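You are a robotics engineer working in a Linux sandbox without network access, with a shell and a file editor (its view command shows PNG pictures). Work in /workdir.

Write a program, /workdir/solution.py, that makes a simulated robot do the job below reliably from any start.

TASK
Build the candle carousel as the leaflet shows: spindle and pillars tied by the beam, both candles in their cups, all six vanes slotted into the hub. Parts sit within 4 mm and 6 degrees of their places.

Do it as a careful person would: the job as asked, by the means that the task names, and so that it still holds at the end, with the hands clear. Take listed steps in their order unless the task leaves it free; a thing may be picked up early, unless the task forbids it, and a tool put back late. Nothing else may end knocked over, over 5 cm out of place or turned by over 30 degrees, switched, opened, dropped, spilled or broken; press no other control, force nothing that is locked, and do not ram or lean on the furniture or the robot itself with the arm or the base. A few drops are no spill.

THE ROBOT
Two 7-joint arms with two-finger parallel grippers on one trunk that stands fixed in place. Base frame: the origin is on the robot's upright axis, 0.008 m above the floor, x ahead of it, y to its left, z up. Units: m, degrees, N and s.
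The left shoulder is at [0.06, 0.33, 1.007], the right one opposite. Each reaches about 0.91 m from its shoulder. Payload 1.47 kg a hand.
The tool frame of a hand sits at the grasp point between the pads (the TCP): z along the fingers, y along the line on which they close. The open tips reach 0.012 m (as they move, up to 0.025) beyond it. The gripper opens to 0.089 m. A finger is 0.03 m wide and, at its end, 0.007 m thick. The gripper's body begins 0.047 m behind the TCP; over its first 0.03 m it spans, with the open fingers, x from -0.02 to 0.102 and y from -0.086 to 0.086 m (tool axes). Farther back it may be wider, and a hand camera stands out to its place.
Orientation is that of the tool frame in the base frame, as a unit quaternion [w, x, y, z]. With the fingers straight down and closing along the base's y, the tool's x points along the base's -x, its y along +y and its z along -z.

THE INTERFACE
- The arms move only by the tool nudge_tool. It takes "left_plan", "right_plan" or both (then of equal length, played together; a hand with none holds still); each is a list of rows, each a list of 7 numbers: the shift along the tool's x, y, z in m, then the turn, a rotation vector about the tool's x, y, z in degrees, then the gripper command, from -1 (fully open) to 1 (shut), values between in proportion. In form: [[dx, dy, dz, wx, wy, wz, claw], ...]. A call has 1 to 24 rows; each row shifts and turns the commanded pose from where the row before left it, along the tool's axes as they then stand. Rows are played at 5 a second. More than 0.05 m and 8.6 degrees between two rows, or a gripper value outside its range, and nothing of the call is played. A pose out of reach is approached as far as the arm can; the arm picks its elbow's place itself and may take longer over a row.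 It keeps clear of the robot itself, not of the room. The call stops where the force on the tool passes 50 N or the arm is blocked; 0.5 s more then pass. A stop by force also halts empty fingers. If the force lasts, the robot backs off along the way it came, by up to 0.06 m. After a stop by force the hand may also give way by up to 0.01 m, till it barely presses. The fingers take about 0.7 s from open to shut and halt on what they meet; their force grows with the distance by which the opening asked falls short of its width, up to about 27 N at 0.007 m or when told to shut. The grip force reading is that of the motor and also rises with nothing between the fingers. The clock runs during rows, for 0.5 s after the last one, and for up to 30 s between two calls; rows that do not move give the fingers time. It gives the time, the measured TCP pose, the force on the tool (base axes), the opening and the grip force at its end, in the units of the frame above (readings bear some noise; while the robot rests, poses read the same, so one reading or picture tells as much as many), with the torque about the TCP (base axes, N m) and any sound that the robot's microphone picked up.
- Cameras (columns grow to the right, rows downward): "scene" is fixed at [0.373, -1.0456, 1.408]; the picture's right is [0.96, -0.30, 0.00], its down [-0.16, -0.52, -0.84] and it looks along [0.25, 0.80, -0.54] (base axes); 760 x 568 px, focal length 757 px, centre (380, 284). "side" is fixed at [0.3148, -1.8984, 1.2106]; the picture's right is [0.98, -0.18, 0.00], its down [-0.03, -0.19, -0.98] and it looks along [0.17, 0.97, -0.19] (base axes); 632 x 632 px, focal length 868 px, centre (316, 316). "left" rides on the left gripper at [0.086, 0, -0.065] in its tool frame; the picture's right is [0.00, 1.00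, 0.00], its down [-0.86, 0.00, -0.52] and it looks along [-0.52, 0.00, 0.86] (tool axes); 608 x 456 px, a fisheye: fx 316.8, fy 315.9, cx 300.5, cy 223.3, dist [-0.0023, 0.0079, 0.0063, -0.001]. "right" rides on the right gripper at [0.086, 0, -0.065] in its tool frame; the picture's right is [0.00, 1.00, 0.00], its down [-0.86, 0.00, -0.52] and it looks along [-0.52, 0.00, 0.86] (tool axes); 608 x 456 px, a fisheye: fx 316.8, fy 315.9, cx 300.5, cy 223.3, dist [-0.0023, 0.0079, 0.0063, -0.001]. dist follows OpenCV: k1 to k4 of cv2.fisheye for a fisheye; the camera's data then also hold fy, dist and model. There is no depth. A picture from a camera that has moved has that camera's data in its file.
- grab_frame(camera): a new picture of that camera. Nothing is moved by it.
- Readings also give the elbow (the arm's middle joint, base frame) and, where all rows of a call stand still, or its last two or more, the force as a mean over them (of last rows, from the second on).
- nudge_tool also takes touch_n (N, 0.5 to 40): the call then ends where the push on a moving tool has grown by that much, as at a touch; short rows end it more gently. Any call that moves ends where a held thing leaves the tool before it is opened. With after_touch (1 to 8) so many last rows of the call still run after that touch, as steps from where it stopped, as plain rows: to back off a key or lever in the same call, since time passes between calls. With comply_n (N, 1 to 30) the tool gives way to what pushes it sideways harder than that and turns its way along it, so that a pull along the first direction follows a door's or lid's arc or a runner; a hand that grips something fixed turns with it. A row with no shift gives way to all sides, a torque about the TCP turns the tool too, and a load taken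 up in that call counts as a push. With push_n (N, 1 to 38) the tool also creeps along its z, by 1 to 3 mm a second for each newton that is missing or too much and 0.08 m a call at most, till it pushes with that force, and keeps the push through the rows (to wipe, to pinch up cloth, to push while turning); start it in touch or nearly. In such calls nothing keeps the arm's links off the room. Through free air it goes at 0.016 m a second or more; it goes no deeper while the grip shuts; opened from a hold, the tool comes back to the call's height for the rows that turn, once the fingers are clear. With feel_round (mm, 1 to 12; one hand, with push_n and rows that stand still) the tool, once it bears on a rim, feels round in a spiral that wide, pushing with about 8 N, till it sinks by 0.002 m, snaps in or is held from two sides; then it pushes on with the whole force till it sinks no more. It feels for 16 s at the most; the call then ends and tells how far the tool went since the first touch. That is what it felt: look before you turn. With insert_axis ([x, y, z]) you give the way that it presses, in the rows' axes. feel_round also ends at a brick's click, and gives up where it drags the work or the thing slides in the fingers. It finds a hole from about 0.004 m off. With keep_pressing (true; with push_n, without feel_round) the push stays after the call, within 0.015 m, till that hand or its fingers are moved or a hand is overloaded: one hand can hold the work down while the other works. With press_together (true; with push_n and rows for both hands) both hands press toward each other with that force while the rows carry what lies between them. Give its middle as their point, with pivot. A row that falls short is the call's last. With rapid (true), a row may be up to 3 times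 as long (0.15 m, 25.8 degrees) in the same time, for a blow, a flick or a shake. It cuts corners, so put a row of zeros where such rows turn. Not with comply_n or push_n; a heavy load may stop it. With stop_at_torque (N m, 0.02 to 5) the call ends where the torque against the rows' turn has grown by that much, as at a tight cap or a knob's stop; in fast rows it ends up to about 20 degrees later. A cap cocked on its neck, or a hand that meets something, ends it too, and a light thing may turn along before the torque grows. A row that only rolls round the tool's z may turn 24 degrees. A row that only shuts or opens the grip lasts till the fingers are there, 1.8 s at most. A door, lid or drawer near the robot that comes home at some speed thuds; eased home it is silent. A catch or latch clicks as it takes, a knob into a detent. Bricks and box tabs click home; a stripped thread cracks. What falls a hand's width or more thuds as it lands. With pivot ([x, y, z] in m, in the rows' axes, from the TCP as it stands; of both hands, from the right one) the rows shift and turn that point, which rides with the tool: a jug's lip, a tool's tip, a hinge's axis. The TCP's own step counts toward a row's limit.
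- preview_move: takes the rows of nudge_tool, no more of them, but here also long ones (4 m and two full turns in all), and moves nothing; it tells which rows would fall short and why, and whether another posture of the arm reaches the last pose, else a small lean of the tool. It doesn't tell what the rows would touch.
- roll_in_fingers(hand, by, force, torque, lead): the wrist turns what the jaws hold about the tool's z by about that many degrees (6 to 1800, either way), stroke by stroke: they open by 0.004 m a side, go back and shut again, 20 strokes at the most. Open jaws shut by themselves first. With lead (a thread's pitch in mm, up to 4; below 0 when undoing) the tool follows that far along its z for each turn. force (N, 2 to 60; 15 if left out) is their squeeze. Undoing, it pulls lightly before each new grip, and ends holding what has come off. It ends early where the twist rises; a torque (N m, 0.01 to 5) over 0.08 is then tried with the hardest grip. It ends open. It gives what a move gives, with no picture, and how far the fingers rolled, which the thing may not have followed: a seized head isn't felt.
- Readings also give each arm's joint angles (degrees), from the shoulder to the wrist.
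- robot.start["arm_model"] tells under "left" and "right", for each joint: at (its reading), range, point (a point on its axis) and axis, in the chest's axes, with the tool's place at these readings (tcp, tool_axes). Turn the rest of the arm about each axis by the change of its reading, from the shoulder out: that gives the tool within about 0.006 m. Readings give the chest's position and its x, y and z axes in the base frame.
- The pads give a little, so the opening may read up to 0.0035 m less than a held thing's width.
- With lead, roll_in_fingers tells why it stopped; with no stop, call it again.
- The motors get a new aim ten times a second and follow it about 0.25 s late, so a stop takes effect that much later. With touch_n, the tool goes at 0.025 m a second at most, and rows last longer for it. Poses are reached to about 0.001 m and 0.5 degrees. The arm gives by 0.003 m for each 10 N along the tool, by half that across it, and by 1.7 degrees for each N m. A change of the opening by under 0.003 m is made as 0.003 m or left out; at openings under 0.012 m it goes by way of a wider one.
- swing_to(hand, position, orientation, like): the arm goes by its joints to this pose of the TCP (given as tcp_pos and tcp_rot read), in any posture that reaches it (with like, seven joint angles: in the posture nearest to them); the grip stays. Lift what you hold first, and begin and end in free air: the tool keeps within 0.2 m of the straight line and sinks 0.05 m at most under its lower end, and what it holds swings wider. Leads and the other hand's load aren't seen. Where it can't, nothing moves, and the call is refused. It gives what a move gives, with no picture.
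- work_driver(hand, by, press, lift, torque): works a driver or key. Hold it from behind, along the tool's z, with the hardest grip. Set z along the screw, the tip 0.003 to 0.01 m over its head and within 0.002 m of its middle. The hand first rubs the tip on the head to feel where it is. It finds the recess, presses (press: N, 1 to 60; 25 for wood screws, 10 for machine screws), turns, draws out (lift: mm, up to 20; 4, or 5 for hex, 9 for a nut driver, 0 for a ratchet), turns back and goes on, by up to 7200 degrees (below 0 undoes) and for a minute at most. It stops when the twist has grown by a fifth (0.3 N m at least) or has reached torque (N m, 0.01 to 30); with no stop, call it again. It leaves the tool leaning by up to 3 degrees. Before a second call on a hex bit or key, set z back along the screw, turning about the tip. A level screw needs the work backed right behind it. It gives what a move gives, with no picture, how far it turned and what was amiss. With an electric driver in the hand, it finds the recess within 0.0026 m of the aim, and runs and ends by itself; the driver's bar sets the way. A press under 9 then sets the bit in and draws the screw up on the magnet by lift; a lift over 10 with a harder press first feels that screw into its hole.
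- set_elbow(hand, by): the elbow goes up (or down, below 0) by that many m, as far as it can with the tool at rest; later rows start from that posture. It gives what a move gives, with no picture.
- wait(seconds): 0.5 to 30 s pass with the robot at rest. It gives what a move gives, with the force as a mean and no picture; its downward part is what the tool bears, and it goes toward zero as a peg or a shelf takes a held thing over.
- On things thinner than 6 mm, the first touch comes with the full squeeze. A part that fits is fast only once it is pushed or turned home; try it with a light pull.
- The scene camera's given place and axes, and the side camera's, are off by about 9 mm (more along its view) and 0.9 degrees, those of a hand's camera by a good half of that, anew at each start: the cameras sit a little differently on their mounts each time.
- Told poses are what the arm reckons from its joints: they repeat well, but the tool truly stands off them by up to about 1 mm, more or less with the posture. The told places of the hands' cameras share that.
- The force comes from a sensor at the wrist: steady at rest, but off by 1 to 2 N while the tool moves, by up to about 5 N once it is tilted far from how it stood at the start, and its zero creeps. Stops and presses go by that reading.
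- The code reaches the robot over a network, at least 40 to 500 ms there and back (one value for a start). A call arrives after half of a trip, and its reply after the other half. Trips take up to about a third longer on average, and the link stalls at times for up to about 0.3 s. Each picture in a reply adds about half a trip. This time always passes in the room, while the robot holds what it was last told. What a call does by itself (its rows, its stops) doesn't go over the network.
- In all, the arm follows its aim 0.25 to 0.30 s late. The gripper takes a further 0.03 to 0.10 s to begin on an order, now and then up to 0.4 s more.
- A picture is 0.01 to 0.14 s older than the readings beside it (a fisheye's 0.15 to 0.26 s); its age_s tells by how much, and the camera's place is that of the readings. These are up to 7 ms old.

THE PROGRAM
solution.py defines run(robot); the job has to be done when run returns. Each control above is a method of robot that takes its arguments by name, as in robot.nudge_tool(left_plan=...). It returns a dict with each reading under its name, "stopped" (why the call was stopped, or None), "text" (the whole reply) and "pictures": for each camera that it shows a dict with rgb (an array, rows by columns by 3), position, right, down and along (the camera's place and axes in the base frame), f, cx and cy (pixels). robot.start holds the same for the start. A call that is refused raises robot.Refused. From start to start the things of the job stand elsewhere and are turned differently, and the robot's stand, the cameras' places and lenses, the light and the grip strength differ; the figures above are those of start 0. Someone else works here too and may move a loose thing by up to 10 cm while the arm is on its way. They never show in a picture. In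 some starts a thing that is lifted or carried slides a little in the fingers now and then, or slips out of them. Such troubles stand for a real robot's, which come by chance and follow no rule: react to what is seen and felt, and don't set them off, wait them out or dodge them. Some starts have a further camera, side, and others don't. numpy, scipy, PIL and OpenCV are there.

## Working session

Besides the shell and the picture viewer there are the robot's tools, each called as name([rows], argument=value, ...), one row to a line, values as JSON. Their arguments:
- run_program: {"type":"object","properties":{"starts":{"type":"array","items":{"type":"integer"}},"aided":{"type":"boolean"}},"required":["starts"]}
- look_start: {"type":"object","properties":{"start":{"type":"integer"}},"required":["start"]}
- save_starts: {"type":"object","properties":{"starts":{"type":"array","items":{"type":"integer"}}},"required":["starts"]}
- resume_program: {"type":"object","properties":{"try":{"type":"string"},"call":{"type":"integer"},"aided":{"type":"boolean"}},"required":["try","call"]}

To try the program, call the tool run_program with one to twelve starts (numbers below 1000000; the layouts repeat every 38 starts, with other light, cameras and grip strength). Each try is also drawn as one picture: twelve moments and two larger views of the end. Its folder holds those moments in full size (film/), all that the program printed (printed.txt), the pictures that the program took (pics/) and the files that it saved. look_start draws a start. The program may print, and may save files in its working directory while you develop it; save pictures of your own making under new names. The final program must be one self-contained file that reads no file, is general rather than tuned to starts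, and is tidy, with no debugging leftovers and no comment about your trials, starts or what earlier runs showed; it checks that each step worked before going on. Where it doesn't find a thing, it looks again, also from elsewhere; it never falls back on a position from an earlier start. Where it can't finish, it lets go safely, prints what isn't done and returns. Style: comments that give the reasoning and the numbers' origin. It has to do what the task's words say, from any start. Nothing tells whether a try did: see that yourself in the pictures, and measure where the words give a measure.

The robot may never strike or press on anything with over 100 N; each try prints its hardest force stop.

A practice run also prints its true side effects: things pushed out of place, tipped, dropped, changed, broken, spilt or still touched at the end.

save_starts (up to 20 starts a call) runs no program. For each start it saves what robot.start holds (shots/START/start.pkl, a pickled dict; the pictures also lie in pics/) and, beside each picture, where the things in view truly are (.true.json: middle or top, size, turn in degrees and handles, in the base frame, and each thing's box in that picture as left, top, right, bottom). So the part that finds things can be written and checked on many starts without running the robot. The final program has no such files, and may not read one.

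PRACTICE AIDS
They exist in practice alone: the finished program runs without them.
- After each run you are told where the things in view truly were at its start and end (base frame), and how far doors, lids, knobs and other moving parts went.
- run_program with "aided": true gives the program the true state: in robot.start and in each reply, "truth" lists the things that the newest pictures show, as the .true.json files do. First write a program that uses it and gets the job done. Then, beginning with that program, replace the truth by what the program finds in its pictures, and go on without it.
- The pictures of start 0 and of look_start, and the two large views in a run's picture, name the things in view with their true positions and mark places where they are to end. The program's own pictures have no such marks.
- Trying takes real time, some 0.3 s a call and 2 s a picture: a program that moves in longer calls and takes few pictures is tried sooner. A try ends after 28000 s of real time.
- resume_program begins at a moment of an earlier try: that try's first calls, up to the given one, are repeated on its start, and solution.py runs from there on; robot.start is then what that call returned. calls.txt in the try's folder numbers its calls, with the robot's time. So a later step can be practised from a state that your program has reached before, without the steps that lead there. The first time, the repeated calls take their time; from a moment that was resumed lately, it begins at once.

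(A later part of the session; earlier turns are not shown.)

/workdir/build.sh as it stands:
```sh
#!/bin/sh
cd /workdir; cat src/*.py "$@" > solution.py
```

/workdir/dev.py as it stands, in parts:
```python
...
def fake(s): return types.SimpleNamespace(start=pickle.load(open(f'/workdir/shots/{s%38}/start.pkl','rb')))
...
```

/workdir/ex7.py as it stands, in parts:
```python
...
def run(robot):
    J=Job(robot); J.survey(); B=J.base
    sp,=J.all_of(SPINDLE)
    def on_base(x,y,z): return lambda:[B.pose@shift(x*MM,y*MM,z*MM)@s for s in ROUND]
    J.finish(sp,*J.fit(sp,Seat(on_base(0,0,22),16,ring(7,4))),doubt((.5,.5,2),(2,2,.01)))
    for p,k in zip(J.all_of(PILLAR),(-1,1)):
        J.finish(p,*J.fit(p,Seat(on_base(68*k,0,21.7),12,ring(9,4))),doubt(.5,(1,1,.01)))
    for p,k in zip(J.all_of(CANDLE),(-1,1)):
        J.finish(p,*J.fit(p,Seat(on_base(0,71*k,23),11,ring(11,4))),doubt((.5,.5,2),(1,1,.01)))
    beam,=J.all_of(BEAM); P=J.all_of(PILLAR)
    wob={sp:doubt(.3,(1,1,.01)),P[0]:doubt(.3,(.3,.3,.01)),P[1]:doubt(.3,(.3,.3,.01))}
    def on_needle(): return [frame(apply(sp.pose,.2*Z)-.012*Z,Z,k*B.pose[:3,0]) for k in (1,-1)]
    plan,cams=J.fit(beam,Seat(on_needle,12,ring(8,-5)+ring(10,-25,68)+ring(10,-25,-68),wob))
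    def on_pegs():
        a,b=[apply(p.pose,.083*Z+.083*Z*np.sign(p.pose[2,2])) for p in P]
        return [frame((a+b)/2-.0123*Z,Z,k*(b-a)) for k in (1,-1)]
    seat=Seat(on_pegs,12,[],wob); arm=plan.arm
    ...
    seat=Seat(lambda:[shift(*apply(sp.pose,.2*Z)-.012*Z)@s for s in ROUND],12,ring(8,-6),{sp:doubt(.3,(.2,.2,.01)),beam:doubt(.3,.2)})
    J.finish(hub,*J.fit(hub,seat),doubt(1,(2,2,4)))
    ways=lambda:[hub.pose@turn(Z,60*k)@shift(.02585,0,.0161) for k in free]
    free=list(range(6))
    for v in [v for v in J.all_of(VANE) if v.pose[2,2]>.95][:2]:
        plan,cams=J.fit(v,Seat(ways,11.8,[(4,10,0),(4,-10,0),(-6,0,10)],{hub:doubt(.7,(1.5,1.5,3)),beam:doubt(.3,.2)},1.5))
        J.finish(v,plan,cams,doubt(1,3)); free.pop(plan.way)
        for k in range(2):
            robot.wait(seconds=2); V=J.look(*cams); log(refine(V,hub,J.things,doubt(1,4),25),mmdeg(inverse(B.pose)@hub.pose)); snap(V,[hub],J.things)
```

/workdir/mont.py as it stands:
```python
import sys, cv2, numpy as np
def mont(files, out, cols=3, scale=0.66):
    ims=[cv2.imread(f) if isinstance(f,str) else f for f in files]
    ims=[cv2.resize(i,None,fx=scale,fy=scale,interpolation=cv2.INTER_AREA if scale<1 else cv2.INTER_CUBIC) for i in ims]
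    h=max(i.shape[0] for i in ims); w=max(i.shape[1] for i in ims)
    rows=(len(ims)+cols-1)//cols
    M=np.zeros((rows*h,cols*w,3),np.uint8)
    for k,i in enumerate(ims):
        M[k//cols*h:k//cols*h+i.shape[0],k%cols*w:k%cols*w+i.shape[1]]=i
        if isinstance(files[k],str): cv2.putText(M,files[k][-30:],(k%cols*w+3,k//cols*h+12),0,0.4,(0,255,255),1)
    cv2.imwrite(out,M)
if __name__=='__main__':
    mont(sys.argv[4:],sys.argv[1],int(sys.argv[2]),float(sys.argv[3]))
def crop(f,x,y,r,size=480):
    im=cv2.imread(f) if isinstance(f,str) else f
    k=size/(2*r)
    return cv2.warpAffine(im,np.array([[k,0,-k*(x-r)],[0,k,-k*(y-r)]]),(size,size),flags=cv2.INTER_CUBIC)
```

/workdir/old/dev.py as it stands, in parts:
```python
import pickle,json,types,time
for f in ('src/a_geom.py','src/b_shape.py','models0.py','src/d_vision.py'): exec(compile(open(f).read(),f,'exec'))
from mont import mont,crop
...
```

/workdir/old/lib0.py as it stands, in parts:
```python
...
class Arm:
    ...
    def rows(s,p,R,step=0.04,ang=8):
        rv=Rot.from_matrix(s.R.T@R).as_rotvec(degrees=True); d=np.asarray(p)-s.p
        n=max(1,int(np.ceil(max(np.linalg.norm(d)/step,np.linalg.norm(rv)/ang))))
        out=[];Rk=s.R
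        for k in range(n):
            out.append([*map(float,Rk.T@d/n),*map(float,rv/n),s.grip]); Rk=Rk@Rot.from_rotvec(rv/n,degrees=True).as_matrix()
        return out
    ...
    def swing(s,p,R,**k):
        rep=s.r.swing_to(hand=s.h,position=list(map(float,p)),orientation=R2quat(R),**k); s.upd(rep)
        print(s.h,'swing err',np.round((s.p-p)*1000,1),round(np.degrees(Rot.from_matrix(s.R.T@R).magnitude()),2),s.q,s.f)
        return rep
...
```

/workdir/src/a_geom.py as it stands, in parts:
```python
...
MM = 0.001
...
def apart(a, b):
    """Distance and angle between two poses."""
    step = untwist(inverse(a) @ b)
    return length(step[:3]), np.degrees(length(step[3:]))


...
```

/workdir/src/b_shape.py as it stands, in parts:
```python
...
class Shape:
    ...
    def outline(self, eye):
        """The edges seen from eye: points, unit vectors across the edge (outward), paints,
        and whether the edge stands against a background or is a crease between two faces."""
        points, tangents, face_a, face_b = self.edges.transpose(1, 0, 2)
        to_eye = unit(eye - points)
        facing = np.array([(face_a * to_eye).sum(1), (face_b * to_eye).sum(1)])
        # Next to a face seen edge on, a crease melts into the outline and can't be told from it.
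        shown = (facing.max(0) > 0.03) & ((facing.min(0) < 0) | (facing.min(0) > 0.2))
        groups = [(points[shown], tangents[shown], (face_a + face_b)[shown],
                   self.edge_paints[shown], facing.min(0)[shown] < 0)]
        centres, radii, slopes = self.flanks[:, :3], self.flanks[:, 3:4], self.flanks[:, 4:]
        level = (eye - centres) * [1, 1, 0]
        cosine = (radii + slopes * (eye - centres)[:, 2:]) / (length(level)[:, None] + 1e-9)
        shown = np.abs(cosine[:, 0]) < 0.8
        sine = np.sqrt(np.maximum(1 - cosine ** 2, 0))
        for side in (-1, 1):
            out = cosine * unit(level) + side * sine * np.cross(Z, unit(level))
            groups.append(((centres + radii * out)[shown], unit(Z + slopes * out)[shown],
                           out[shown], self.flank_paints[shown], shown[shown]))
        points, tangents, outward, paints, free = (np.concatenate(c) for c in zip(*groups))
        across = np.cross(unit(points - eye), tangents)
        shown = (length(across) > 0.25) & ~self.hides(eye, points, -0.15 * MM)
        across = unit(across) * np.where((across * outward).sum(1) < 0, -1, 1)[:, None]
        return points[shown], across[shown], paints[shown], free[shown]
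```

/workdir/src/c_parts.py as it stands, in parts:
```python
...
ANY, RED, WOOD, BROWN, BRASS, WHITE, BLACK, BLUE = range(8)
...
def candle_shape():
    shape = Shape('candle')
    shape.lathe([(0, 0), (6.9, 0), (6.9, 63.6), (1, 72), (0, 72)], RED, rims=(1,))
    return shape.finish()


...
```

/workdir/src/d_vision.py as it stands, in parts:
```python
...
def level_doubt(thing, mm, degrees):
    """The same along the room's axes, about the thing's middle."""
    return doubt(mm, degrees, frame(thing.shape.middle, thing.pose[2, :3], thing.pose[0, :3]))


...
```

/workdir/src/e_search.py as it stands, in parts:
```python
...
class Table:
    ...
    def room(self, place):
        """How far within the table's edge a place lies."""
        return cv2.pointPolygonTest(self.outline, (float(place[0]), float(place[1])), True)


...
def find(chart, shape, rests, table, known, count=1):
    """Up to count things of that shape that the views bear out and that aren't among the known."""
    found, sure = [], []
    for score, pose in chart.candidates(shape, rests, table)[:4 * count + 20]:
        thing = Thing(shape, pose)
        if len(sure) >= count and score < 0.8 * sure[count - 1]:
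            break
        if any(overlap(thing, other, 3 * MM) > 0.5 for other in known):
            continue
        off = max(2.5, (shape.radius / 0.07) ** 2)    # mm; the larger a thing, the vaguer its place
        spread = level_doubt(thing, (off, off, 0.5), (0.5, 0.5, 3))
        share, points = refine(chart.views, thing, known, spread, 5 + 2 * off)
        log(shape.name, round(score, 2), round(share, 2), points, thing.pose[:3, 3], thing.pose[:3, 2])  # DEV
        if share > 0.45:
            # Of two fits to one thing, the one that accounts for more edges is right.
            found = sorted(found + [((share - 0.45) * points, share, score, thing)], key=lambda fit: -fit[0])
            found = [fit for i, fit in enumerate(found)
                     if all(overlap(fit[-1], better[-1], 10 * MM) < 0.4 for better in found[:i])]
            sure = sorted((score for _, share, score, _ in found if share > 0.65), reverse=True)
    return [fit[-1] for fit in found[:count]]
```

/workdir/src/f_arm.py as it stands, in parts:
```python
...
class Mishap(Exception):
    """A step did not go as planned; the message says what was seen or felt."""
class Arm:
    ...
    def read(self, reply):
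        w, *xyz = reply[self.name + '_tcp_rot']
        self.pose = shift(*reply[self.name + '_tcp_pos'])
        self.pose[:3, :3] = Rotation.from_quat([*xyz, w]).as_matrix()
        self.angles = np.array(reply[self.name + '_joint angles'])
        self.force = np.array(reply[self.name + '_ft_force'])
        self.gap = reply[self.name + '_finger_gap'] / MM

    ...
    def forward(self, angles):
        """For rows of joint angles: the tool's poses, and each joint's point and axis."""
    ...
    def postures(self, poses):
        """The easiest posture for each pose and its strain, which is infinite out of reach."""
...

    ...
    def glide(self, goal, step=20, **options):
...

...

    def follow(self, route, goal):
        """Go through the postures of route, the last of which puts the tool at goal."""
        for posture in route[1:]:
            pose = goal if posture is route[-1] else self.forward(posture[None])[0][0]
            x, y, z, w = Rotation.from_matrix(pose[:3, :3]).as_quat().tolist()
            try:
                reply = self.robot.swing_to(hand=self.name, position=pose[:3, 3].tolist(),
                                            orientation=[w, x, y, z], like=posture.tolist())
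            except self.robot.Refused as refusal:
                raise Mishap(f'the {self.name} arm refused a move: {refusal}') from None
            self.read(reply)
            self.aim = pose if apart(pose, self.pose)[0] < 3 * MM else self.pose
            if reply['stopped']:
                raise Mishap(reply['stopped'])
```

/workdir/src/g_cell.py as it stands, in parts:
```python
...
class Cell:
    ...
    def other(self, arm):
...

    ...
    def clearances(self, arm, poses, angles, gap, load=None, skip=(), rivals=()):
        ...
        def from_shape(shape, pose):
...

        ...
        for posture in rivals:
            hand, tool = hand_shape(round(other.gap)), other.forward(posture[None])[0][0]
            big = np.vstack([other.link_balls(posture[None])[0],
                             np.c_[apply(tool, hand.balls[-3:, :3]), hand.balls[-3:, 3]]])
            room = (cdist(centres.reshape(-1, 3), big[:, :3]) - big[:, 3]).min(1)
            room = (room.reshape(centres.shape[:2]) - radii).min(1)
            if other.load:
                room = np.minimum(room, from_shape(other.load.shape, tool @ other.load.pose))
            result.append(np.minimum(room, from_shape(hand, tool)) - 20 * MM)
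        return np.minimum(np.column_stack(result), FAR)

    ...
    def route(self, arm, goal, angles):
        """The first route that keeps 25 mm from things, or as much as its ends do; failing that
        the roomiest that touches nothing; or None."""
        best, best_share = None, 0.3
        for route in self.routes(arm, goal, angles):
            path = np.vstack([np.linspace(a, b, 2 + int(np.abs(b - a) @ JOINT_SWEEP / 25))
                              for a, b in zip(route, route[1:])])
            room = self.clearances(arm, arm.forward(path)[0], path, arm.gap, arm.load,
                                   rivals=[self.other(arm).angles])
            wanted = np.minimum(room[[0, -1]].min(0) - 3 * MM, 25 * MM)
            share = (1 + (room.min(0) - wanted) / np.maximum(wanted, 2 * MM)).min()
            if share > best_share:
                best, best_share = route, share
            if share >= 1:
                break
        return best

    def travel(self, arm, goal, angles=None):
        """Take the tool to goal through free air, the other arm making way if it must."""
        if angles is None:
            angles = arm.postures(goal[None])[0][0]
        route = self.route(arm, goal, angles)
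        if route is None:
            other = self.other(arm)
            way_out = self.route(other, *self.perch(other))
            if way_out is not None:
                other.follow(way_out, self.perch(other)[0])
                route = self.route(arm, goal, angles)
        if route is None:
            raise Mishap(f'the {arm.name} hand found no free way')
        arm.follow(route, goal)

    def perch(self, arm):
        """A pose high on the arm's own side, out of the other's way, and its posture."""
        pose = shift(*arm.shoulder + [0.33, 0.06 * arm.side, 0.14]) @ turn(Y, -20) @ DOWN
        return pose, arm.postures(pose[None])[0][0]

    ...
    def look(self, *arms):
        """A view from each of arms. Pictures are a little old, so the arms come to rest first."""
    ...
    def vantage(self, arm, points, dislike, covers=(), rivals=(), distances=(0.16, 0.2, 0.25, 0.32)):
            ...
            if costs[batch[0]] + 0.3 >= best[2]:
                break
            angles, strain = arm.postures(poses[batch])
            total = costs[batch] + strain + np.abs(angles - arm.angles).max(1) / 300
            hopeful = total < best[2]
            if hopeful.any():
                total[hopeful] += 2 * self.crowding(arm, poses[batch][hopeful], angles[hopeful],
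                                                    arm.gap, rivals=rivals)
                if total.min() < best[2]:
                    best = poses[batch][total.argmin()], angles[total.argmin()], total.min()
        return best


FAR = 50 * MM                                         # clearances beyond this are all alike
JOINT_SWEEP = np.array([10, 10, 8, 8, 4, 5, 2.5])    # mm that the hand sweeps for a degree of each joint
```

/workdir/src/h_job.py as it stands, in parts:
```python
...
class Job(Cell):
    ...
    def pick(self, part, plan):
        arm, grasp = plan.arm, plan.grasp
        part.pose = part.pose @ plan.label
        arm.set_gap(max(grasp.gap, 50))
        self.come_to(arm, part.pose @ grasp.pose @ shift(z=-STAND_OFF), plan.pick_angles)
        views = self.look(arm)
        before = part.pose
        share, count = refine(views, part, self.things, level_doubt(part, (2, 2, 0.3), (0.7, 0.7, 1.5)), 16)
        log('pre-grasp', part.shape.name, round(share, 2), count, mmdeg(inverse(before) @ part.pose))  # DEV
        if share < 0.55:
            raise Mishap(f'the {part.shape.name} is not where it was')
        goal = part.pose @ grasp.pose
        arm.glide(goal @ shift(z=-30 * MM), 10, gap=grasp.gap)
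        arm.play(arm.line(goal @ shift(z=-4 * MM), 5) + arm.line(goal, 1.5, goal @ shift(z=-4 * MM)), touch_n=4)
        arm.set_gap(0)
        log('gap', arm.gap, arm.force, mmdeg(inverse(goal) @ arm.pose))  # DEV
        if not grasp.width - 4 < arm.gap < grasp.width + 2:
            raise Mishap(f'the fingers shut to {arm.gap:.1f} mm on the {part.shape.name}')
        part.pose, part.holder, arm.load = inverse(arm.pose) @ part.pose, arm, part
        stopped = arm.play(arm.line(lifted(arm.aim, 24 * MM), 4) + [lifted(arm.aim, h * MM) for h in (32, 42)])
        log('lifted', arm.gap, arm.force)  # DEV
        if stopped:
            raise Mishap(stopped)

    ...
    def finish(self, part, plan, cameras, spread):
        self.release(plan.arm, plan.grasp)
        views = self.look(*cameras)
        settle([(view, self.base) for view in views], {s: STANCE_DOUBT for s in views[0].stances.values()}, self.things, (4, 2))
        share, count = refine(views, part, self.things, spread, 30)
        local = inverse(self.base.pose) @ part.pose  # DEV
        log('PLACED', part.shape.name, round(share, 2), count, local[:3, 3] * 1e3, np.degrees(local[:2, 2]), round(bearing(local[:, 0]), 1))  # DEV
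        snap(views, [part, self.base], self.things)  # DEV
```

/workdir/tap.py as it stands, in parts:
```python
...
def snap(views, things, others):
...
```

View /workdir/v/a.png

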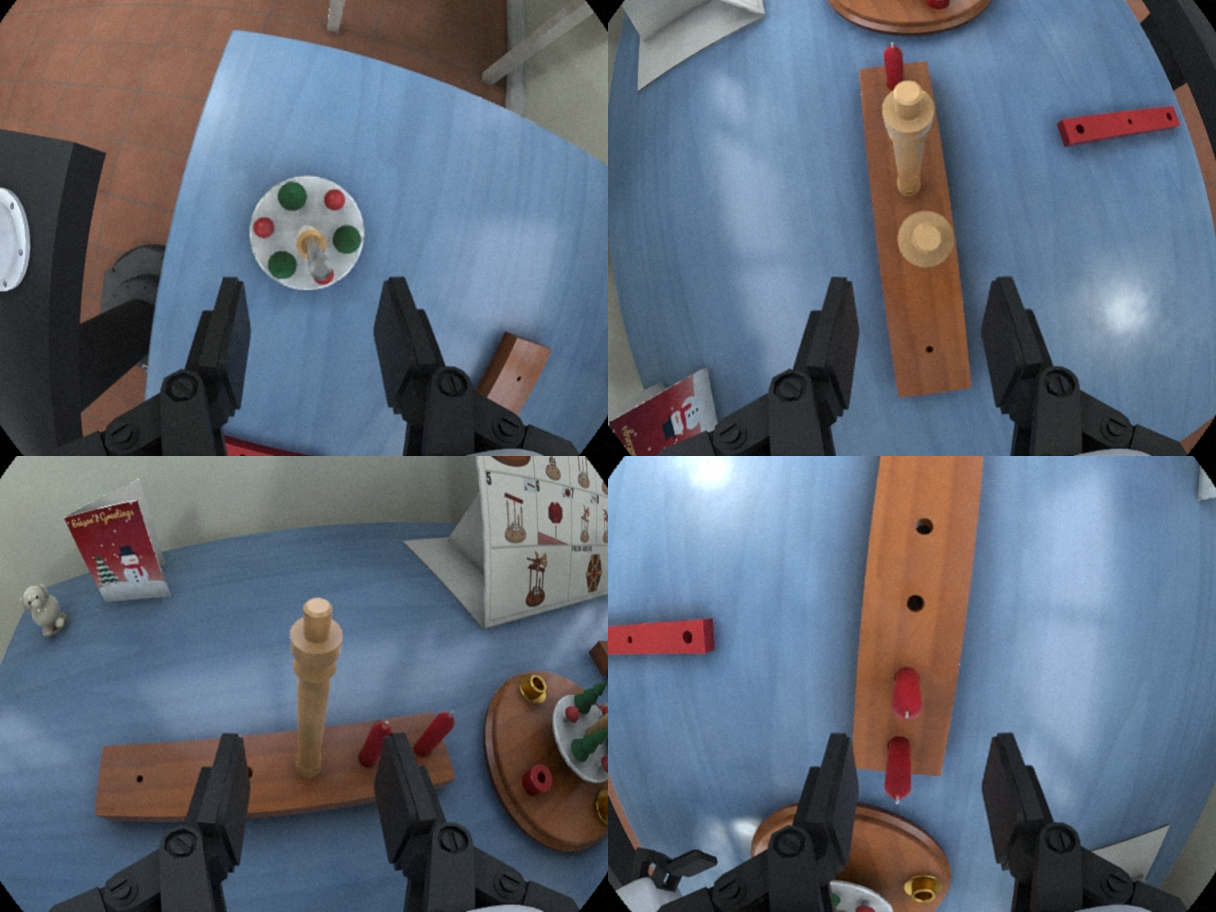

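```bash
cd /workdir && python - <<'E'
import re
p='src/g_cell.py'; s=open(p).read()
s=s.replace("""            wanted = np.minimum(room[[0, -1]].min(0) - 3 * MM, 25 * MM)
""","""            wanted = np.minimum(np.minimum(room[0], np.maximum(room[-1], 2 * MM)) - 3 * MM, 25 * MM)
""")
a=s.index("    def travel("); b=s.index("    def perch(")
s=s[:a]+'''    def travel(self, arm, goal, angles=None):
        """Take the tool to goal through free air."""
        if angles is None:
            angles = arm.postures(goal[None])[0][0]
        route = self.route(arm, goal, angles)
        if route is None:
            raise Mishap(f'the {arm.name} hand found no free way')
        arm.follow(route, goal)

    def park(self, arm):
        if apart(arm.pose, self.perch(arm)[0])[0] > 5 * MM:
            self.travel(arm, *self.perch(arm))

'''+s[b:]
s=s.replace("from_shape(hand, tool)) - 20 * MM)","from_shape(hand, tool)) - 25 * MM)").replace("FAR = 50 * MM ","FAR = 55 * MM ")
open(p,'w').write(s)
p='src/h_job.py'; s=open(p).read()
s=s.replace("level_doubt(part, (2, 2, 0.3), (0.7, 0.7, 1.5)), 16)","level_doubt(part, (2, 2, 0.2), (0.02, 0.02, 1.5)), 16)")
s=s.replace("""        part.pose = part.pose @ plan.label
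""","""        part.pose = part.pose @ plan.label
        self.park(self.other(arm))
""")
s=s.replace("""        snap(views, [part, self.base], self.things)  # DEV""","""        snap(views, [part, self.base], self.things)  # DEV
        self.park(self.other(plan.arm))""")
open(p,'w').write(s)
p='src/e_search.py'; s=open(p).read()
s=s.replace("(off, off, 0.5), (0.5, 0.5, 3))","(off, off, 0.5), (0.05, 0.05, 3))")
open(p,'w').write(s)
p='ex7.py'; s=open(p).read()
s=s.replace("on_base(0,0,22),16","on_base(0,0,20.2),18").replace("0,21.7),12","0,21),13").replace("71*k,23),11","71*k,20.3),13.5")
s=s.replace("V=J.look(*cams)","V=J.look(cams[0])")
open(p,'w').write(s)
E
./build.sh ex7.py tap.py
```

```text
(no output)
```

run_program(starts=[0,3,11,8], aided=true)

```text
start 0: the program ran to its end; ended at 245 s after 131 calls; force stops 0; side effects: none; picture: runs/011_start0/film.png
truly, at the start (base frame, m): carousel base middle [0.583, -0.128, 0.751], turned 5.0 degrees; carousel spindle middle [0.857, 0.291, 0.832], turned 112.0 degrees; carousel pillar middle [0.688, 0.247, 0.825], turned -2.0 degrees; carousel candle middle [0.685, 0.157, 0.773], turned -2.0 degrees; carousel pillar middle [0.686, 0.202, 0.825], turned -2.0 degrees; carousel candle middle [0.684, 0.112, 0.773], turned -2.0 degrees; carousel beam middle [0.551, 0.228, 0.738], turned 13.0 degrees; carousel hub middle [0.487, -0.302, 0.743], turned 137.0 degrees; carousel vane middle [0.653, -0.303, 0.75], turned 175.0 degrees; carousel vane middle [0.649, -0.349, 0.75], turned 175.0 degrees; carousel vane middle [0.645, -0.395, 0.75], turned 175.0 degrees; carousel vane middle [0.641, -0.441, 0.75], turned 175.0 degrees; carousel vane middle [0.637, -0.486, 0.75], turned 175.0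 degrees; carousel vane middle [0.548, -0.473, 0.738], turned 98.0 degrees; carousel parts block middle [0.687, 0.232, 0.743], turned -92.0 degrees
truly, at the end (base frame, m): carousel base middle [0.583, -0.127, 0.751], turned 5.0 degrees; carousel spindle middle [0.583, -0.128, 0.852], turned 74.0 degrees; carousel pillar middle [0.651, -0.122, 0.836], turned 64.0 degrees; carousel candle middle [0.685, 0.156, 0.773], turned -2.0 degrees; carousel pillar middle [0.515, -0.133, 0.836], turned -115.0 degrees; carousel candle middle [0.683, 0.111, 0.773], turned -2.0 degrees; carousel beam middle [0.551, 0.228, 0.738], turned 13.0 degrees; carousel hub middle [0.487, -0.302, 0.743], turned 137.0 degrees; carousel vane middle [0.653, -0.303, 0.75], turned 175.0 degrees; carousel vane middle [0.649, -0.349, 0.75], turned 175.0 degrees; carousel vane middle [0.645, -0.395, 0.75], turned 175.0 degrees; carousel vane middle [0.641, -0.441, 0.75], turned 175.0 degrees; carousel vane middle [0.637, -0.486, 0.75], turned 175.0 degrees; carousel vane middle [0.548, -0.473, 0.738], turned 98.0 degrees; carousel parts block middle [0.687, 0.231, 0.743], turned -92.0 degrees; christmas card middle [1.083, 0.282, 0.799], turned -85.0 degrees
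sh(p,*J.fit(p,Seat(on_base(0,71*k,20.3),13.5,ring(11,4))),doubt((.5,.5,2),(1,1,.01)))
                ~~~~~^^^^^^^^^^^^^^^^^^^^^^^^^^^^^^^^^^^^^^^^^^^^^^
  File "solution.py", line 1523, in fit
    self.pick(part, plan)
    ~~~~~~~~~^^^^^^^^^^^^
  File "solution.py", line 1434, in pick
    raise Mishap(f'the {part.shape.name} is not where it was')
<run_path>.Mishap: the candle is not where it was

start 3: the program ran to its end; ended at 118 s after 61 calls; force stops 0; side effects: cc pillar1 is still touched; picture: runs/011_start3/film.png
truly, at the start (base frame, m): carousel base middle [0.565, 0.042, 0.751], turned -83.0 degrees; carousel spindle middle [0.704, 0.468, 0.832], turned 15.0 degrees; carousel pillar middle [0.555, 0.336, 0.825], turned -5.0 degrees; carousel candle middle [0.546, 0.246, 0.773], turned -5.0 degrees; carousel pillar middle [0.55, 0.291, 0.825], turned -5.0 degrees; carousel candle middle [0.542, 0.201, 0.773], turned -5.0 degrees; carousel beam middle [0.41, 0.287, 0.739], turned 77.0 degrees; carousel hub middle [0.409, -0.138, 0.743], turned 57.0 degrees; carousel vane middle [0.526, -0.16, 0.75], turned 168.0 degrees; carousel vane middle [0.65, -0.234, 0.739], turned -101.0 degrees; carousel vane middle [0.507, -0.25, 0.75], turned 168.0 degrees; carousel vane middle [0.498, -0.295, 0.75], turned 168.0 degrees; carousel vane middle [0.489, -0.34, 0.75], turned 168.0 degrees; carousel vane middle [0.479, -0.385, 0.75], turned 168.0 degrees; vane rail middle [0.558, -0.284, 0.745], turned 168.0 degrees; carousel parts block middle [0.553, 0.321, 0.744], turned -95.0 degrees
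truly, at the end (base frame, m): carousel base middle [0.565, 0.042, 0.751], turned -83.0 degrees; carousel spindle middle [0.565, 0.041, 0.852], turned -20.0 degrees; carousel pillar middle [0.555, 0.336, 0.825], turned -5.0 degrees; carousel candle middle [0.546, 0.246, 0.773], turned -5.0 degrees; carousel pillar middle [0.382, -0.39, 1.125], turned -71.0 degrees; carousel candle middle [0.542, 0.201, 0.773], turned -5.0 degrees; carousel beam middle [0.41, 0.287, 0.739], turned 77.0 degrees; carousel hub middle [0.409, -0.138, 0.743], turned 57.0 degrees; carousel vane middle [0.526, -0.16, 0.75], turned 168.0 degrees; carousel vane middle [0.65, -0.234, 0.739], turned -101.0 degrees; carousel vane middle [0.507, -0.25, 0.75], turned 168.0 degrees; carousel vane middle [0.498, -0.295, 0.75], turned 168.0 degrees; carousel vane middle [0.489, -0.34, 0.75], turned 168.0 degrees; carousel vane middle [0.479, -0.385, 0.75], turned 168.0 degrees; carousel parts block middle [0.553, 0.321, 0.744], turned -95.0 degrees; vane rail middle [0.558, -0.284, 0.745], turned 168.0 degrees
m.solve(pose[None], near)[0][0])
    ~~~~~~~~~~~^^^^^^^^^^^^^^^^^^^^^^^^^^^^^^^^^^^^^^^^^^^^^^
  File "solution.py", line 1237, in travel
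    arm.follow(route, goal)
    ~~~~~~~~~~^^^^^^^^^^^^^
  File "solution.py", line 1123, in follow
    raise Mishap(f'the {self.name} arm refused a move: {refusal}') from None
<run_path>.Mishap: the right arm refused a move: it found no way there; nothing moved

start 11: the program ran to its end; ended at 182 s after 90 calls; force stops 0; side effects: cc pillar0 is still touched; picture: runs/011_start11/film.png
truly, at the start (base frame, m): carousel base middle [0.581, -0.04, 0.759], turned -81.0 degrees; carousel spindle middle [0.42, 0.43, 0.84], turned 5.0 degrees; carousel pillar middle [0.656, 0.249, 0.833], turned -8.0 degrees; carousel candle middle [0.643, 0.16, 0.781], turned -8.0 degrees; carousel pillar middle [0.65, 0.205, 0.833], turned -8.0 degrees; carousel candle middle [0.637, 0.116, 0.781], turned -8.0 degrees; carousel beam middle [0.412, 0.192, 0.747], turned 178.0 degrees; carousel hub middle [0.472, -0.228, 0.751], turned -84.0 degrees; carousel vane middle [0.603, -0.221, 0.758], turned 169.0 degrees; carousel vane middle [0.594, -0.266, 0.758], turned 169.0 degrees; carousel vane middle [0.586, -0.312, 0.758], turned 169.0 degrees; carousel vane middle [0.577, -0.357, 0.758], turned 169.0 degrees; carousel vane middle [0.568, -0.402, 0.758], turned 169.0 degrees; carousel vane middle [0.375, -0.47, 0.747], turned 147.0 degrees; vane rail middle [0.637, -0.345, 0.753], turned 169.0 degrees; candle carousel leaflet middle [0.864, -0.238, 0.873], turned -85.0 degrees
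truly, at the end (base frame, m): carousel base middle [0.581, -0.04, 0.759], turned -81.0 degrees; carousel spindle middle [0.581, -0.04, 0.86], turned -137.0 degrees; carousel pillar middle [0.571, 0.028, 0.87], turned -29.0 degrees; carousel candle middle [0.643, 0.16, 0.781], turned -8.0 degrees; carousel pillar middle [0.592, -0.107, 0.844], turned -45.0 degrees; carousel candle middle [0.637, 0.116, 0.781], turned -8.0 degrees; carousel beam middle [0.412, 0.192, 0.747], turned 178.0 degrees; carousel hub middle [0.472, -0.228, 0.751], turned -84.0 degrees; carousel vane middle [0.603, -0.221, 0.758], turned 169.0 degrees; carousel vane middle [0.594, -0.266, 0.758], turned 169.0 degrees; carousel vane middle [0.586, -0.312, 0.758], turned 169.0 degrees; carousel vane middle [0.577, -0.357, 0.758], turned 169.0 degrees; carousel vane middle [0.568, -0.402, 0.758], turned 169.0 degrees; carousel vane middle [0.375, -0.47, 0.747], turned 147.0 degrees; carousel parts block middle [0.654, 0.235, 0.752], turned -98.0 degrees; candle carousel leaflet middle [0.864, -0.238, 0.873], turned -85.0 degrees
^^^^^^^^^^^^^^^^^^^^^^^^^^^^^^^^^^^^^
  File "solution.py", line 1527, in fit
    watcher = self.watch(arm, plan, part, seat)
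  File "solution.py", line 1469, in watch
    self.travel(watcher, pose, angles)
    ~~~~~~~~~~~^^^^^^^^^^^^^^^^^^^^^^^
  File "solution.py", line 1236, in travel
    raise Mishap(f'the {arm.name} hand found no free way')
<run_path>.Mishap: the right hand found no free way

start 8: the program ran to its end; ended at 183 s after 98 calls; force stops 0; side effects: cc pillar0 is still touched; picture: runs/011_start8/film.png
truly, at the start (base frame, m): carousel base middle [0.552, 0.049, 0.758], turned -160.0 degrees; carousel spindle middle [0.723, 0.435, 0.827], turned -34.0 degrees; carousel pillar middle [0.629, 0.363, 0.832], turned -7.0 degrees; carousel candle middle [0.618, 0.274, 0.78], turned -7.0 degrees; carousel pillar middle [0.624, 0.319, 0.832], turned -7.0 degrees; carousel candle middle [0.613, 0.229, 0.78], turned -7.0 degrees; carousel beam middle [0.398, 0.307, 0.746], turned -86.0 degrees; carousel hub middle [0.487, -0.225, 0.75], turned -167.0 degrees; carousel vane middle [0.576, -0.121, 0.758], turned -173.0 degrees; carousel vane middle [0.582, -0.167, 0.758], turned -173.0 degrees; carousel vane middle [0.587, -0.213, 0.758], turned -173.0 degrees; carousel vane middle [0.593, -0.258, 0.758], turned -173.0 degrees; carousel vane middle [0.479, -0.321, 0.746], turned -31.0 degrees; carousel vane middle [0.506, -0.456, 0.746], turned -154.0 degrees; carousel parts block middle [0.627, 0.348, 0.751], turned -97.0 degrees; vane rail middle [0.647, -0.229, 0.752], turned -173.0 degrees
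truly, at the end (base frame, m): carousel base middle [0.552, 0.049, 0.758], turned -160.0 degrees; carousel spindle middle [0.552, 0.049, 0.859], turned -50.0 degrees; carousel pillar middle [0.629, 0.363, 0.874], turned -7.0 degrees; carousel candle middle [0.618, 0.274, 0.78], turned -7.0 degrees; carousel pillar middle [0.488, 0.026, 0.844], turned -16.0 degrees; carousel candle middle [0.613, 0.229, 0.78], turned -7.0 degrees; carousel beam middle [0.398, 0.307, 0.746], turned -86.0 degrees; carousel hub middle [0.487, -0.225, 0.75], turned -167.0 degrees; carousel vane middle [0.576, -0.121, 0.758], turned -173.0 degrees; carousel vane middle [0.582, -0.167, 0.758], turned -173.0 degrees; carousel vane middle [0.587, -0.213, 0.758], turned -173.0 degrees; carousel vane middle [0.593, -0.258, 0.758], turned -173.0 degrees; carousel vane middle [0.479, -0.321, 0.746], turned -31.0 degrees; carousel vane middle [0.506, -0.456, 0.746], turned -154.0 degrees; carousel parts block middle [0.627, 0.348, 0.751], turned -97.0 degrees; christmas card middle [0.853, 0.5, 0.807], turned -75.0 degrees
rm.solve(pose[None], near)[0][0])
    ~~~~~~~~~~~^^^^^^^^^^^^^^^^^^^^^^^^^^^^^^^^^^^^^^^^^^^^^^
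  File "solution.py", line 1237, in travel
    arm.follow(route, goal)
    ~~~~~~~~~~^^^^^^^^^^^^^
  File "solution.py", line 1123, in follow
    raise Mishap(f'the {self.name} arm refused a move: {refusal}') from None
<run_path>.Mishap: the left arm refused a move: it found no way there; nothing moved
```

```bash
cd /workdir && sed -i 's/or np.abs(np.array(rep\[a.name+._joint angles.\])-k\[.like.\]).max()>3 or/or np.abs(np.array(rep[a.name+"_joint angles"])-k["like"]).max()>6 or sink>.04 or/' t10.py; python t10.py runs/011_start{0,3,8,11}; grep -E 'PLAN|pre-grasp|watch ' runs/011_start0/log.txt | tail -3; python - <<'E'
from dev import *
J=Job(fake(0)); print(J.arms[0].limits.T, J.arms[0].points, J.arms[0].axes)
E
```

```text
runs/011_start0
21 right dt 4.2 exp 2.7 off 2.0 dev 0.028 sink 0.000 [30. 30. 30.] [ 22.   9.   1.  95.  17.  50. -35.] [ 33. -50.  -4. 154. -41.  39.  53.]
87 right dt 3.6 exp 3.0 off 0.6 dev 0.082 sink 0.059 [30. 30. 30.] [45. 51. -4. 62. 10. 18. -9.] [   2.   41.    0.   65.   47.   93. -114.]
125 left dt 3.4 exp 1.5 off 0.7 dev 0.022 sink 0.000 [30. 30. 30.] [17. 62.  2. 59. 57. 69. 66.] [11. 44. 16. 42. 41. 86. 98.]
runs/011_start3
37 right dt 4.6 exp 3.7 off 2.2 dev 0.166 sink 0.000 [30. 30. 30.] [-13. -42.  -0. 129.   4.  73. -14.] [ 34.  37.  -0. 147.  -2. -68. 129.]
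48 right dt 4.6 exp 3.7 off 0.9 dev 0.166 sink 0.000 [30. 30. 30.] [ 32.  37.   2. 147.  -2. -68. 127.] [-14. -42.   0. 129.   5.  73. -14.]
51 right dt 3.1 exp 2.6 off 1.9 dev 0.171 sink 0.063 [30. 30. 30.] [-13. -42.  -0. 129.   4.  73. -14.] [-27.  23.  82. 104. -34.   9.  11.]
60 right dt 2.9 exp 2.5 off 0.8 dev 0.192 sink 0.000 [30. 30. 30.] [ 28.  36.  24.  89. -37.  -7.  20.] [-14. -42.   0. 129.   5.  73. -14.]
61 right REF dev 0.137 sink 0.000 [30. 30. 30.] [-13. -42.  -0. 129.   4.  73. -14.] [ 20.   1.  -0. 136. -40. -26.  29.]
runs/011_start8
36 right dt 4.8 exp 3.8 off 2.2 dev 0.164 sink 0.000 [30. 30. 30.] [-13. -42.  -0. 129.   4.  73. -13.] [ 35.  36.  -0. 150.  -1. -69. 129.]
51 right dt 4.8 exp 3.7 off 0.7 dev 0.165 sink 0.000 [30. 30. 30.] [ 33.  35.   2. 150.  -0. -69. 127.] [-14. -42.   0. 129.   5.  73. -14.]
54 right dt 2.4 exp 1.9 off 6.3 dev 0.107 sink 0.000 [30. 30. 30.] [-13. -42.  -0. 129.   4.  73. -14.] [40.  8.  7. 92. -5. 30.  6.]
98 left REF dev 0.007 sink 0.000 [30. 30. 30.] [ -9.  13.   2. 143. -13. -26.   7.] [ 52.  -5. -56. 141.  -4.  -8.  -3.]
runs/011_start11
35 right dt 5.7 exp 3.8 off 1.0 dev 0.147 sink 0.000 [30.   11.91 30.  ] [-13. -42.  -0. 129.   4.  73. -14.] [ 37.  36.   0. 152.  15. -72. 131.]
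46 right dt 5.6 exp 3.8 off 1.0 dev 0.148 sink 0.000 [30.   20.59 30.  ] [ 36.  36.   1. 152.  15. -72. 130.] [-14. -42.   0. 129.   5.  73. -14.]
61 left dt 4.7 exp 3.7 off 0.5 dev 0.194 sink 0.000 [30. 30. 30.] [-13. -42.  -0. 129.   4.  73. -14.] [  27.   38.   -1.  142.  -28.  -64. -128.]
76 left dt 5.1 exp 3.7 off 0.5 dev 0.194 sink 0.000 [30. 30. 30.] [  27.   38.   -1.  142.  -28.  -65. -128.] [-14. -42.   0. 129.   5.  73. -14.]
[90 173s] watch 4.28 [ 41.25 153.96  13.94] [19. 62. -0. 59. 59. 70. 66.]
[126 235s] PLAN candle left 0.37 45 [   1.   57.   -0.   66.   45.   76. -123.] 1 [ 56.  62.   0.  57. -53.  61. 103.]
[131 245s] pre-grasp candle 0.0 0 [0. 0. 0. 0. 0. 0.]
[[-175. -116. -175.   -3. -175.  -95. -175.]
 [ 175.  118.  175.  181.  175.  178.  175.]] [[0.06 0.33 1.01]
 [0.06 0.33 1.01]
 [0.07 0.32 1.3 ]
 [0.11 0.29 1.3 ]
 [0.4  0.1  1.23]
 [0.4  0.1  1.23]
 [0.46 0.05 1.14]] [[ 0.    0.   -1.  ]
 [ 0.43  0.9   0.  ]
 [-0.04  0.02 -1.  ]
 [ 0.57  0.82 -0.01]
 [-0.75  0.53  0.4 ]
 [ 0.57  0.82 -0.  ]
 [ 0.   -0.    1.  ]]
```

```bash
cd /workdir && python - <<'E'
p='src/f_arm.py'; s=open(p).read()
a=s.index("    def follow(")
s=s[:a]+'''    def swing(self, posture, pose=None):
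        """Go by the joints to posture, which puts the tool at pose."""
        pose = self.forward(posture[None])[0][0] if pose is None else pose
        x, y, z, w = Rotation.from_matrix(pose[:3, :3]).as_quat().tolist()
        try:
            reply = self.robot.swing_to(hand=self.name, position=pose[:3, 3].tolist(),
                                        orientation=[w, x, y, z], like=posture.tolist())
        except self.robot.Refused:
            # The robot does not take every swing, so the way is halved, and a short one goes by rows.
            if np.abs(posture - self.angles).max() > 20 and max(np.divide(apart(pose, self.pose), (0.04, 10))) > 1:
                self.swing((self.angles + posture) / 2)
                self.swing(posture, pose)
                return
            stopped = self.glide(pose)
        else:
            self.read(reply)
            self.aim = pose if apart(pose, self.pose)[0] < 3 * MM else self.pose
            stopped = reply['stopped']
        if stopped:
            raise Mishap(stopped)

    def follow(self, route, goal):
        for posture in route[1:-1]:
            self.swing(posture)
        self.swing(route[-1], goal)
'''
open(p,'w').write(s)
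p='src/g_cell.py'; s=open(p).read()
s=s.replace('''                if total.min() < best[2]:
                    best = poses[batch][total.argmin()], angles[total.argmin()], total.min()
''','''                for i in np.argsort(total)[:4]:
                    if total[i] < best[2] and self.route(arm, poses[batch][i], angles[i]):
                        best = poses[batch][i], angles[i], total[i]
''')
open(p,'w').write(s)
p='src/b_shape.py'; s=open(p).read()
s=s.replace("""        shown = (facing.max(0) > 0.03) & ((facing.min(0) < 0) | (facing.min(0) > 0.2))
""","""        crease = (facing.min(0) > 0.2) & ((face_a * face_b).sum(1) < 0.6)
        shown = (facing.max(0) > 0.03) & ((facing.min(0) < 0) | crease)
""")
open(p,'w').write(s)
p='src/c_parts.py'; s=open(p).read()
s=s.replace("(1, 72), (0, 72)], RED, rims=(1,))","(1, 72), (0, 72)], RED, rims=(1, 2))")
open(p,'w').write(s)
E
./build.sh ex7.py tap.py
```

```text
(no output)
```

run_program(starts=[0,3,11,8], aided=true)

```text
start 0: the program ran to its end; ended at 97 s after 51 calls; force stops 0; side effects: cc spindle is still touched; picture: runs/012_start0/film.png
truly, at the start (base frame, m): carousel base middle [0.583, -0.128, 0.751], turned 5.0 degrees; carousel spindle middle [0.857, 0.291, 0.832], turned 112.0 degrees; carousel pillar middle [0.688, 0.247, 0.825], turned -2.0 degrees; carousel candle middle [0.685, 0.157, 0.773], turned -2.0 degrees; carousel pillar middle [0.686, 0.202, 0.825], turned -2.0 degrees; carousel candle middle [0.684, 0.112, 0.773], turned -2.0 degrees; carousel beam middle [0.551, 0.228, 0.738], turned 13.0 degrees; carousel hub middle [0.487, -0.302, 0.743], turned 137.0 degrees; carousel vane middle [0.653, -0.303, 0.75], turned 175.0 degrees; carousel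 vane middle [0.649, -0.349, 0.75], turned 175.0 degrees; carousel vane middle [0.645, -0.395, 0.75], turned 175.0 degrees; carousel vane middle [0.641, -0.441, 0.75], turned 175.0 degrees; carousel vane middle [0.637, -0.486, 0.75], turned 175.0 degrees; carousel vane middle [0.548, -0.473, 0.738], turned 98.0 degrees; carousel parts block middle [0.687, 0.232, 0.743], turned -92.0 degrees
truly, at the end (base frame, m): carousel base middle [0.583, -0.128, 0.751], turned 5.0 degrees; carousel spindle middle [0.582, -0.121, 0.878], turned 65.0 degrees; carousel pillar middle [0.688, 0.247, 0.825], turned -2.0 degrees; carousel candle middle [0.685, 0.157, 0.773], turned -2.0 degrees; carousel pillar middle [0.686, 0.202, 0.825], turned -2.0 degrees; carousel candle middle [0.684, 0.112, 0.773], turned -2.0 degrees; carousel beam middle [0.551, 0.228, 0.738], turned 13.0 degrees; carousel hub middle [0.487, -0.302, 0.743], turned 137.0 degrees; carousel vane middle [0.653, -0.303, 0.75], turned 175.0 degrees; carousel vane middle [0.649, -0.349, 0.75], turned 175.0 degrees; carousel vane middle [0.645, -0.395, 0.75], turned 175.0 degrees; carousel vane middle [0.641, -0.441, 0.75], turned 175.0 degrees; carousel vane middle [0.637, -0.486, 0.75], turned 175.0 degrees; carousel vane middle [0.548, -0.473, 0.738], turned 98.0 degrees; vane rail middle [0.7, -0.423, 0.745], turned 175.0 degrees; candle carousel leaflet middle [0.881, -0.412, 0.864], turned -83.0 degrees
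 in run
    try: _run(_Tap(robot))
         ~~~~^^^^^^^^^^^^^
  File "solution.py", line 1568, in run
    J.finish(sp,*J.fit(sp,Seat(on_base(0,0,20.2),18,ring(7,4))),doubt((.5,.5,2),(2,2,.01)))
                 ~~~~~^^^^^^^^^^^^^^^^^^^^^^^^^^^^^^^^^^^^^^^^^
  File "solution.py", line 1551, in fit
    raise Mishap(f'the {part.shape.name} did not go in')
<run_path>.Mishap: the spindle did not go in

start 3: the program ran to its end; ended at 153 s after 85 calls; force stops 0; side effects: cc pillar1 is still touched; picture: runs/012_start3/film.png
truly, at the start (base frame, m): carousel base middle [0.565, 0.042, 0.751], turned -83.0 degrees; carousel spindle middle [0.704, 0.468, 0.832], turned 15.0 degrees; carousel pillar middle [0.555, 0.336, 0.825], turned -5.0 degrees; carousel candle middle [0.546, 0.246, 0.773], turned -5.0 degrees; carousel pillar middle [0.55, 0.291, 0.825], turned -5.0 degrees; carousel candle middle [0.542, 0.201, 0.773], turned -5.0 degrees; carousel beam middle [0.41, 0.287, 0.739], turned 77.0 degrees; carousel hub middle [0.409, -0.138, 0.743], turned 57.0 degrees; carousel vane middle [0.526, -0.16, 0.75], turned 168.0 degrees; carousel vane middle [0.65, -0.234, 0.739], turned -101.0 degrees; carousel vane middle [0.507, -0.25, 0.75], turned 168.0 degrees; carousel vane middle [0.498, -0.295, 0.75], turned 168.0 degrees; carousel vane middle [0.489, -0.34, 0.75], turned 168.0 degrees; carousel vane middle [0.479, -0.385, 0.75], turned 168.0 degrees; vane rail middle [0.558, -0.284, 0.745], turned 168.0 degrees; carousel parts block middle [0.553, 0.321, 0.744], turned -95.0 degrees
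truly, at the end (base frame, m): carousel base middle [0.565, 0.042, 0.751], turned -83.0 degrees; carousel spindle middle [0.565, 0.042, 0.852], turned -20.0 degrees; carousel pillar middle [0.555, 0.336, 0.825], turned -5.0 degrees; carousel candle middle [0.546, 0.246, 0.773], turned -5.0 degrees; carousel pillar middle [0.573, -0.025, 0.861], turned -36.0 degrees; carousel candle middle [0.542, 0.201, 0.773], turned -5.0 degrees; carousel beam middle [0.41, 0.287, 0.739], turned 77.0 degrees; carousel hub middle [0.409, -0.138, 0.743], turned 57.0 degrees; carousel vane middle [0.526, -0.16, 0.75], turned 168.0 degrees; carousel vane middle [0.65, -0.234, 0.739], turned -101.0 degrees; carousel vane middle [0.507, -0.25, 0.75], turned 168.0 degrees; carousel vane middle [0.498, -0.295, 0.75], turned 168.0 degrees; carousel vane middle [0.489, -0.34, 0.75], turned 168.0 degrees; carousel vane middle [0.479, -0.385, 0.75], turned 168.0 degrees; carousel parts block middle [0.553, 0.321, 0.744], turned -95.0 degrees; vane rail middle [0.558, -0.284, 0.745], turned 168.0 degrees
line 1626, in run
    try: _run(_Tap(robot))
         ~~~~^^^^^^^^^^^^^
  File "solution.py", line 1570, in run
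    J.finish(p,*J.fit(p,Seat(on_base(68*k,0,21),13,ring(9,4))),doubt(.5,(1,1,.01)))
                ~~~~~^^^^^^^^^^^^^^^^^^^^^^^^^^^^^^^^^^^^^^^^^
  File "solution.py", line 1551, in fit
    raise Mishap(f'the {part.shape.name} did not go in')
<run_path>.Mishap: the pillar did not go in

start 11: the program ran to its end; ended at 505 s after 273 calls; force stops 0; side effects: cc beam is still touched; picture: runs/012_start11/film.png
truly, at the start (base frame, m): carousel base middle [0.581, -0.04, 0.759], turned -81.0 degrees; carousel spindle middle [0.42, 0.43, 0.84], turned 5.0 degrees; carousel pillar middle [0.656, 0.249, 0.833], turned -8.0 degrees; carousel candle middle [0.643, 0.16, 0.781], turned -8.0 degrees; carousel pillar middle [0.65, 0.205, 0.833], turned -8.0 degrees; carousel candle middle [0.637, 0.116, 0.781], turned -8.0 degrees; carousel beam middle [0.412, 0.192, 0.747], turned 178.0 degrees; carousel hub middle [0.472, -0.228, 0.751], turned -84.0 degrees; carousel vane middle [0.603, -0.221, 0.758], turned 169.0 degrees; carousel vane middle [0.594, -0.266, 0.758], turned 169.0 degrees; carousel vane middle [0.586, -0.312, 0.758], turned 169.0 degrees; carousel vane middle [0.577, -0.357, 0.758], turned 169.0 degrees; carousel vane middle [0.568, -0.402, 0.758], turned 169.0 degrees; carousel vane middle [0.375, -0.47, 0.747], turned 147.0 degrees; vane rail middle [0.637, -0.345, 0.753], turned 169.0 degrees; candle carousel leaflet middle [0.864, -0.238, 0.873], turned -85.0 degrees
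truly, at the end (base frame, m): carousel base middle [0.581, -0.04, 0.759], turned -81.0 degrees; carousel spindle middle [0.58, -0.04, 0.86], turned 41.0 degrees; carousel pillar middle [0.57, 0.027, 0.844], turned -24.0 degrees; carousel candle middle [0.65, -0.029, 0.796], turned 1.0 degrees; carousel pillar middle [0.591, -0.107, 0.844], turned -45.0 degrees; carousel candle middle [0.51, -0.052, 0.796], turned -30.0 degrees; carousel beam middle [0.585, -0.041, 0.978], turned 99.0 degrees; carousel hub middle [0.472, -0.228, 0.751], turned -84.0 degrees; carousel vane middle [0.603, -0.221, 0.758], turned 169.0 degrees; carousel vane middle [0.594, -0.266, 0.758], turned 169.0 degrees; carousel vane middle [0.586, -0.312, 0.758], turned 169.0 degrees; carousel vane middle [0.577, -0.357, 0.758], turned 169.0 degrees; carousel vane middle [0.568, -0.402, 0.758], turned 169.0 degrees; carousel vane middle [0.375, -0.47, 0.747], turned 147.0 degrees; carousel parts block middle [0.654, 0.235, 0.752], turned -98.0 degrees; candle carousel leaflet middle [0.864, -0.238, 0.873], turned -85.0 degrees
robot))
         ~~~~^^^^^^^^^^^^^
  File "solution.py", line 1576, in run
    plan,cams=J.fit(beam,Seat(on_needle,12,ring(8,-5)+ring(10,-25,68)+ring(10,-25,-68),wob))
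              ~~~~~^^^^^^^^^^^^^^^^^^^^^^^^^^^^^^^^^^^^^^^^^^^^^^^^^^^^^^^^^^^^^^^^^^^^^^^^^
  File "solution.py", line 1551, in fit
    raise Mishap(f'the {part.shape.name} did not go in')
<run_path>.Mishap: the beam did not go in

start 8: the program ran to its end; ended at 253 s after 142 calls; force stops 0; side effects: cc pillar0 is still touched; picture: runs/012_start8/film.png
truly, at the start (base frame, m): carousel base middle [0.552, 0.049, 0.758], turned -160.0 degrees; carousel spindle middle [0.723, 0.435, 0.827], turned -34.0 degrees; carousel pillar middle [0.629, 0.363, 0.832], turned -7.0 degrees; carousel candle middle [0.618, 0.274, 0.78], turned -7.0 degrees; carousel pillar middle [0.624, 0.319, 0.832], turned -7.0 degrees; carousel candle middle [0.613, 0.229, 0.78], turned -7.0 degrees; carousel beam middle [0.398, 0.307, 0.746], turned -86.0 degrees; carousel hub middle [0.487, -0.225, 0.75], turned -167.0 degrees; carousel vane middle [0.576, -0.121, 0.758], turned -173.0 degrees; carousel vane middle [0.582, -0.167, 0.758], turned -173.0 degrees; carousel vane middle [0.587, -0.213, 0.758], turned -173.0 degrees; carousel vane middle [0.593, -0.258, 0.758], turned -173.0 degrees; carousel vane middle [0.479, -0.321, 0.746], turned -31.0 degrees; carousel vane middle [0.506, -0.456, 0.746], turned -154.0 degrees; carousel parts block middle [0.627, 0.348, 0.751], turned -97.0 degrees; vane rail middle [0.647, -0.229, 0.752], turned -173.0 degrees
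truly, at the end (base frame, m): carousel base middle [0.553, 0.048, 0.758], turned -160.0 degrees; carousel spindle middle [0.553, 0.047, 0.859], turned -50.0 degrees; carousel pillar middle [0.618, 0.07, 0.869], turned 136.0 degrees; carousel candle middle [0.618, 0.274, 0.78], turned -7.0 degrees; carousel pillar middle [0.191, -0.03, 0.055], turned -170.0 degrees; carousel candle middle [0.613, 0.229, 0.78], turned -7.0 degrees; carousel beam middle [0.398, 0.307, 0.746], turned -86.0 degrees; carousel hub middle [0.487, -0.225, 0.75], turned -167.0 degrees; carousel vane middle [0.576, -0.121, 0.758], turned -173.0 degrees; carousel vane middle [0.582, -0.167, 0.758], turned -173.0 degrees; carousel vane middle [0.587, -0.213, 0.758], turned -173.0 degrees; carousel vane middle [0.593, -0.258, 0.758], turned -173.0 degrees; carousel vane middle [0.479, -0.321, 0.746], turned -31.0 degrees; carousel vane middle [0.506, -0.456, 0.746], turned -154.0 degrees; vane rail middle [0.647, -0.229, 0.752], turned -173.0 degrees; candle carousel leaflet middle [0.848, -0.155, 0.872], turned -78.0 degrees
line 1626, in run
    try: _run(_Tap(robot))
         ~~~~^^^^^^^^^^^^^
  File "solution.py", line 1570, in run
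    J.finish(p,*J.fit(p,Seat(on_base(68*k,0,21),13,ring(9,4))),doubt(.5,(1,1,.01)))
                ~~~~~^^^^^^^^^^^^^^^^^^^^^^^^^^^^^^^^^^^^^^^^^
  File "solution.py", line 1551, in fit
    raise Mishap(f'the {part.shape.name} did not go in')
<run_path>.Mishap: the pillar did not go in
```

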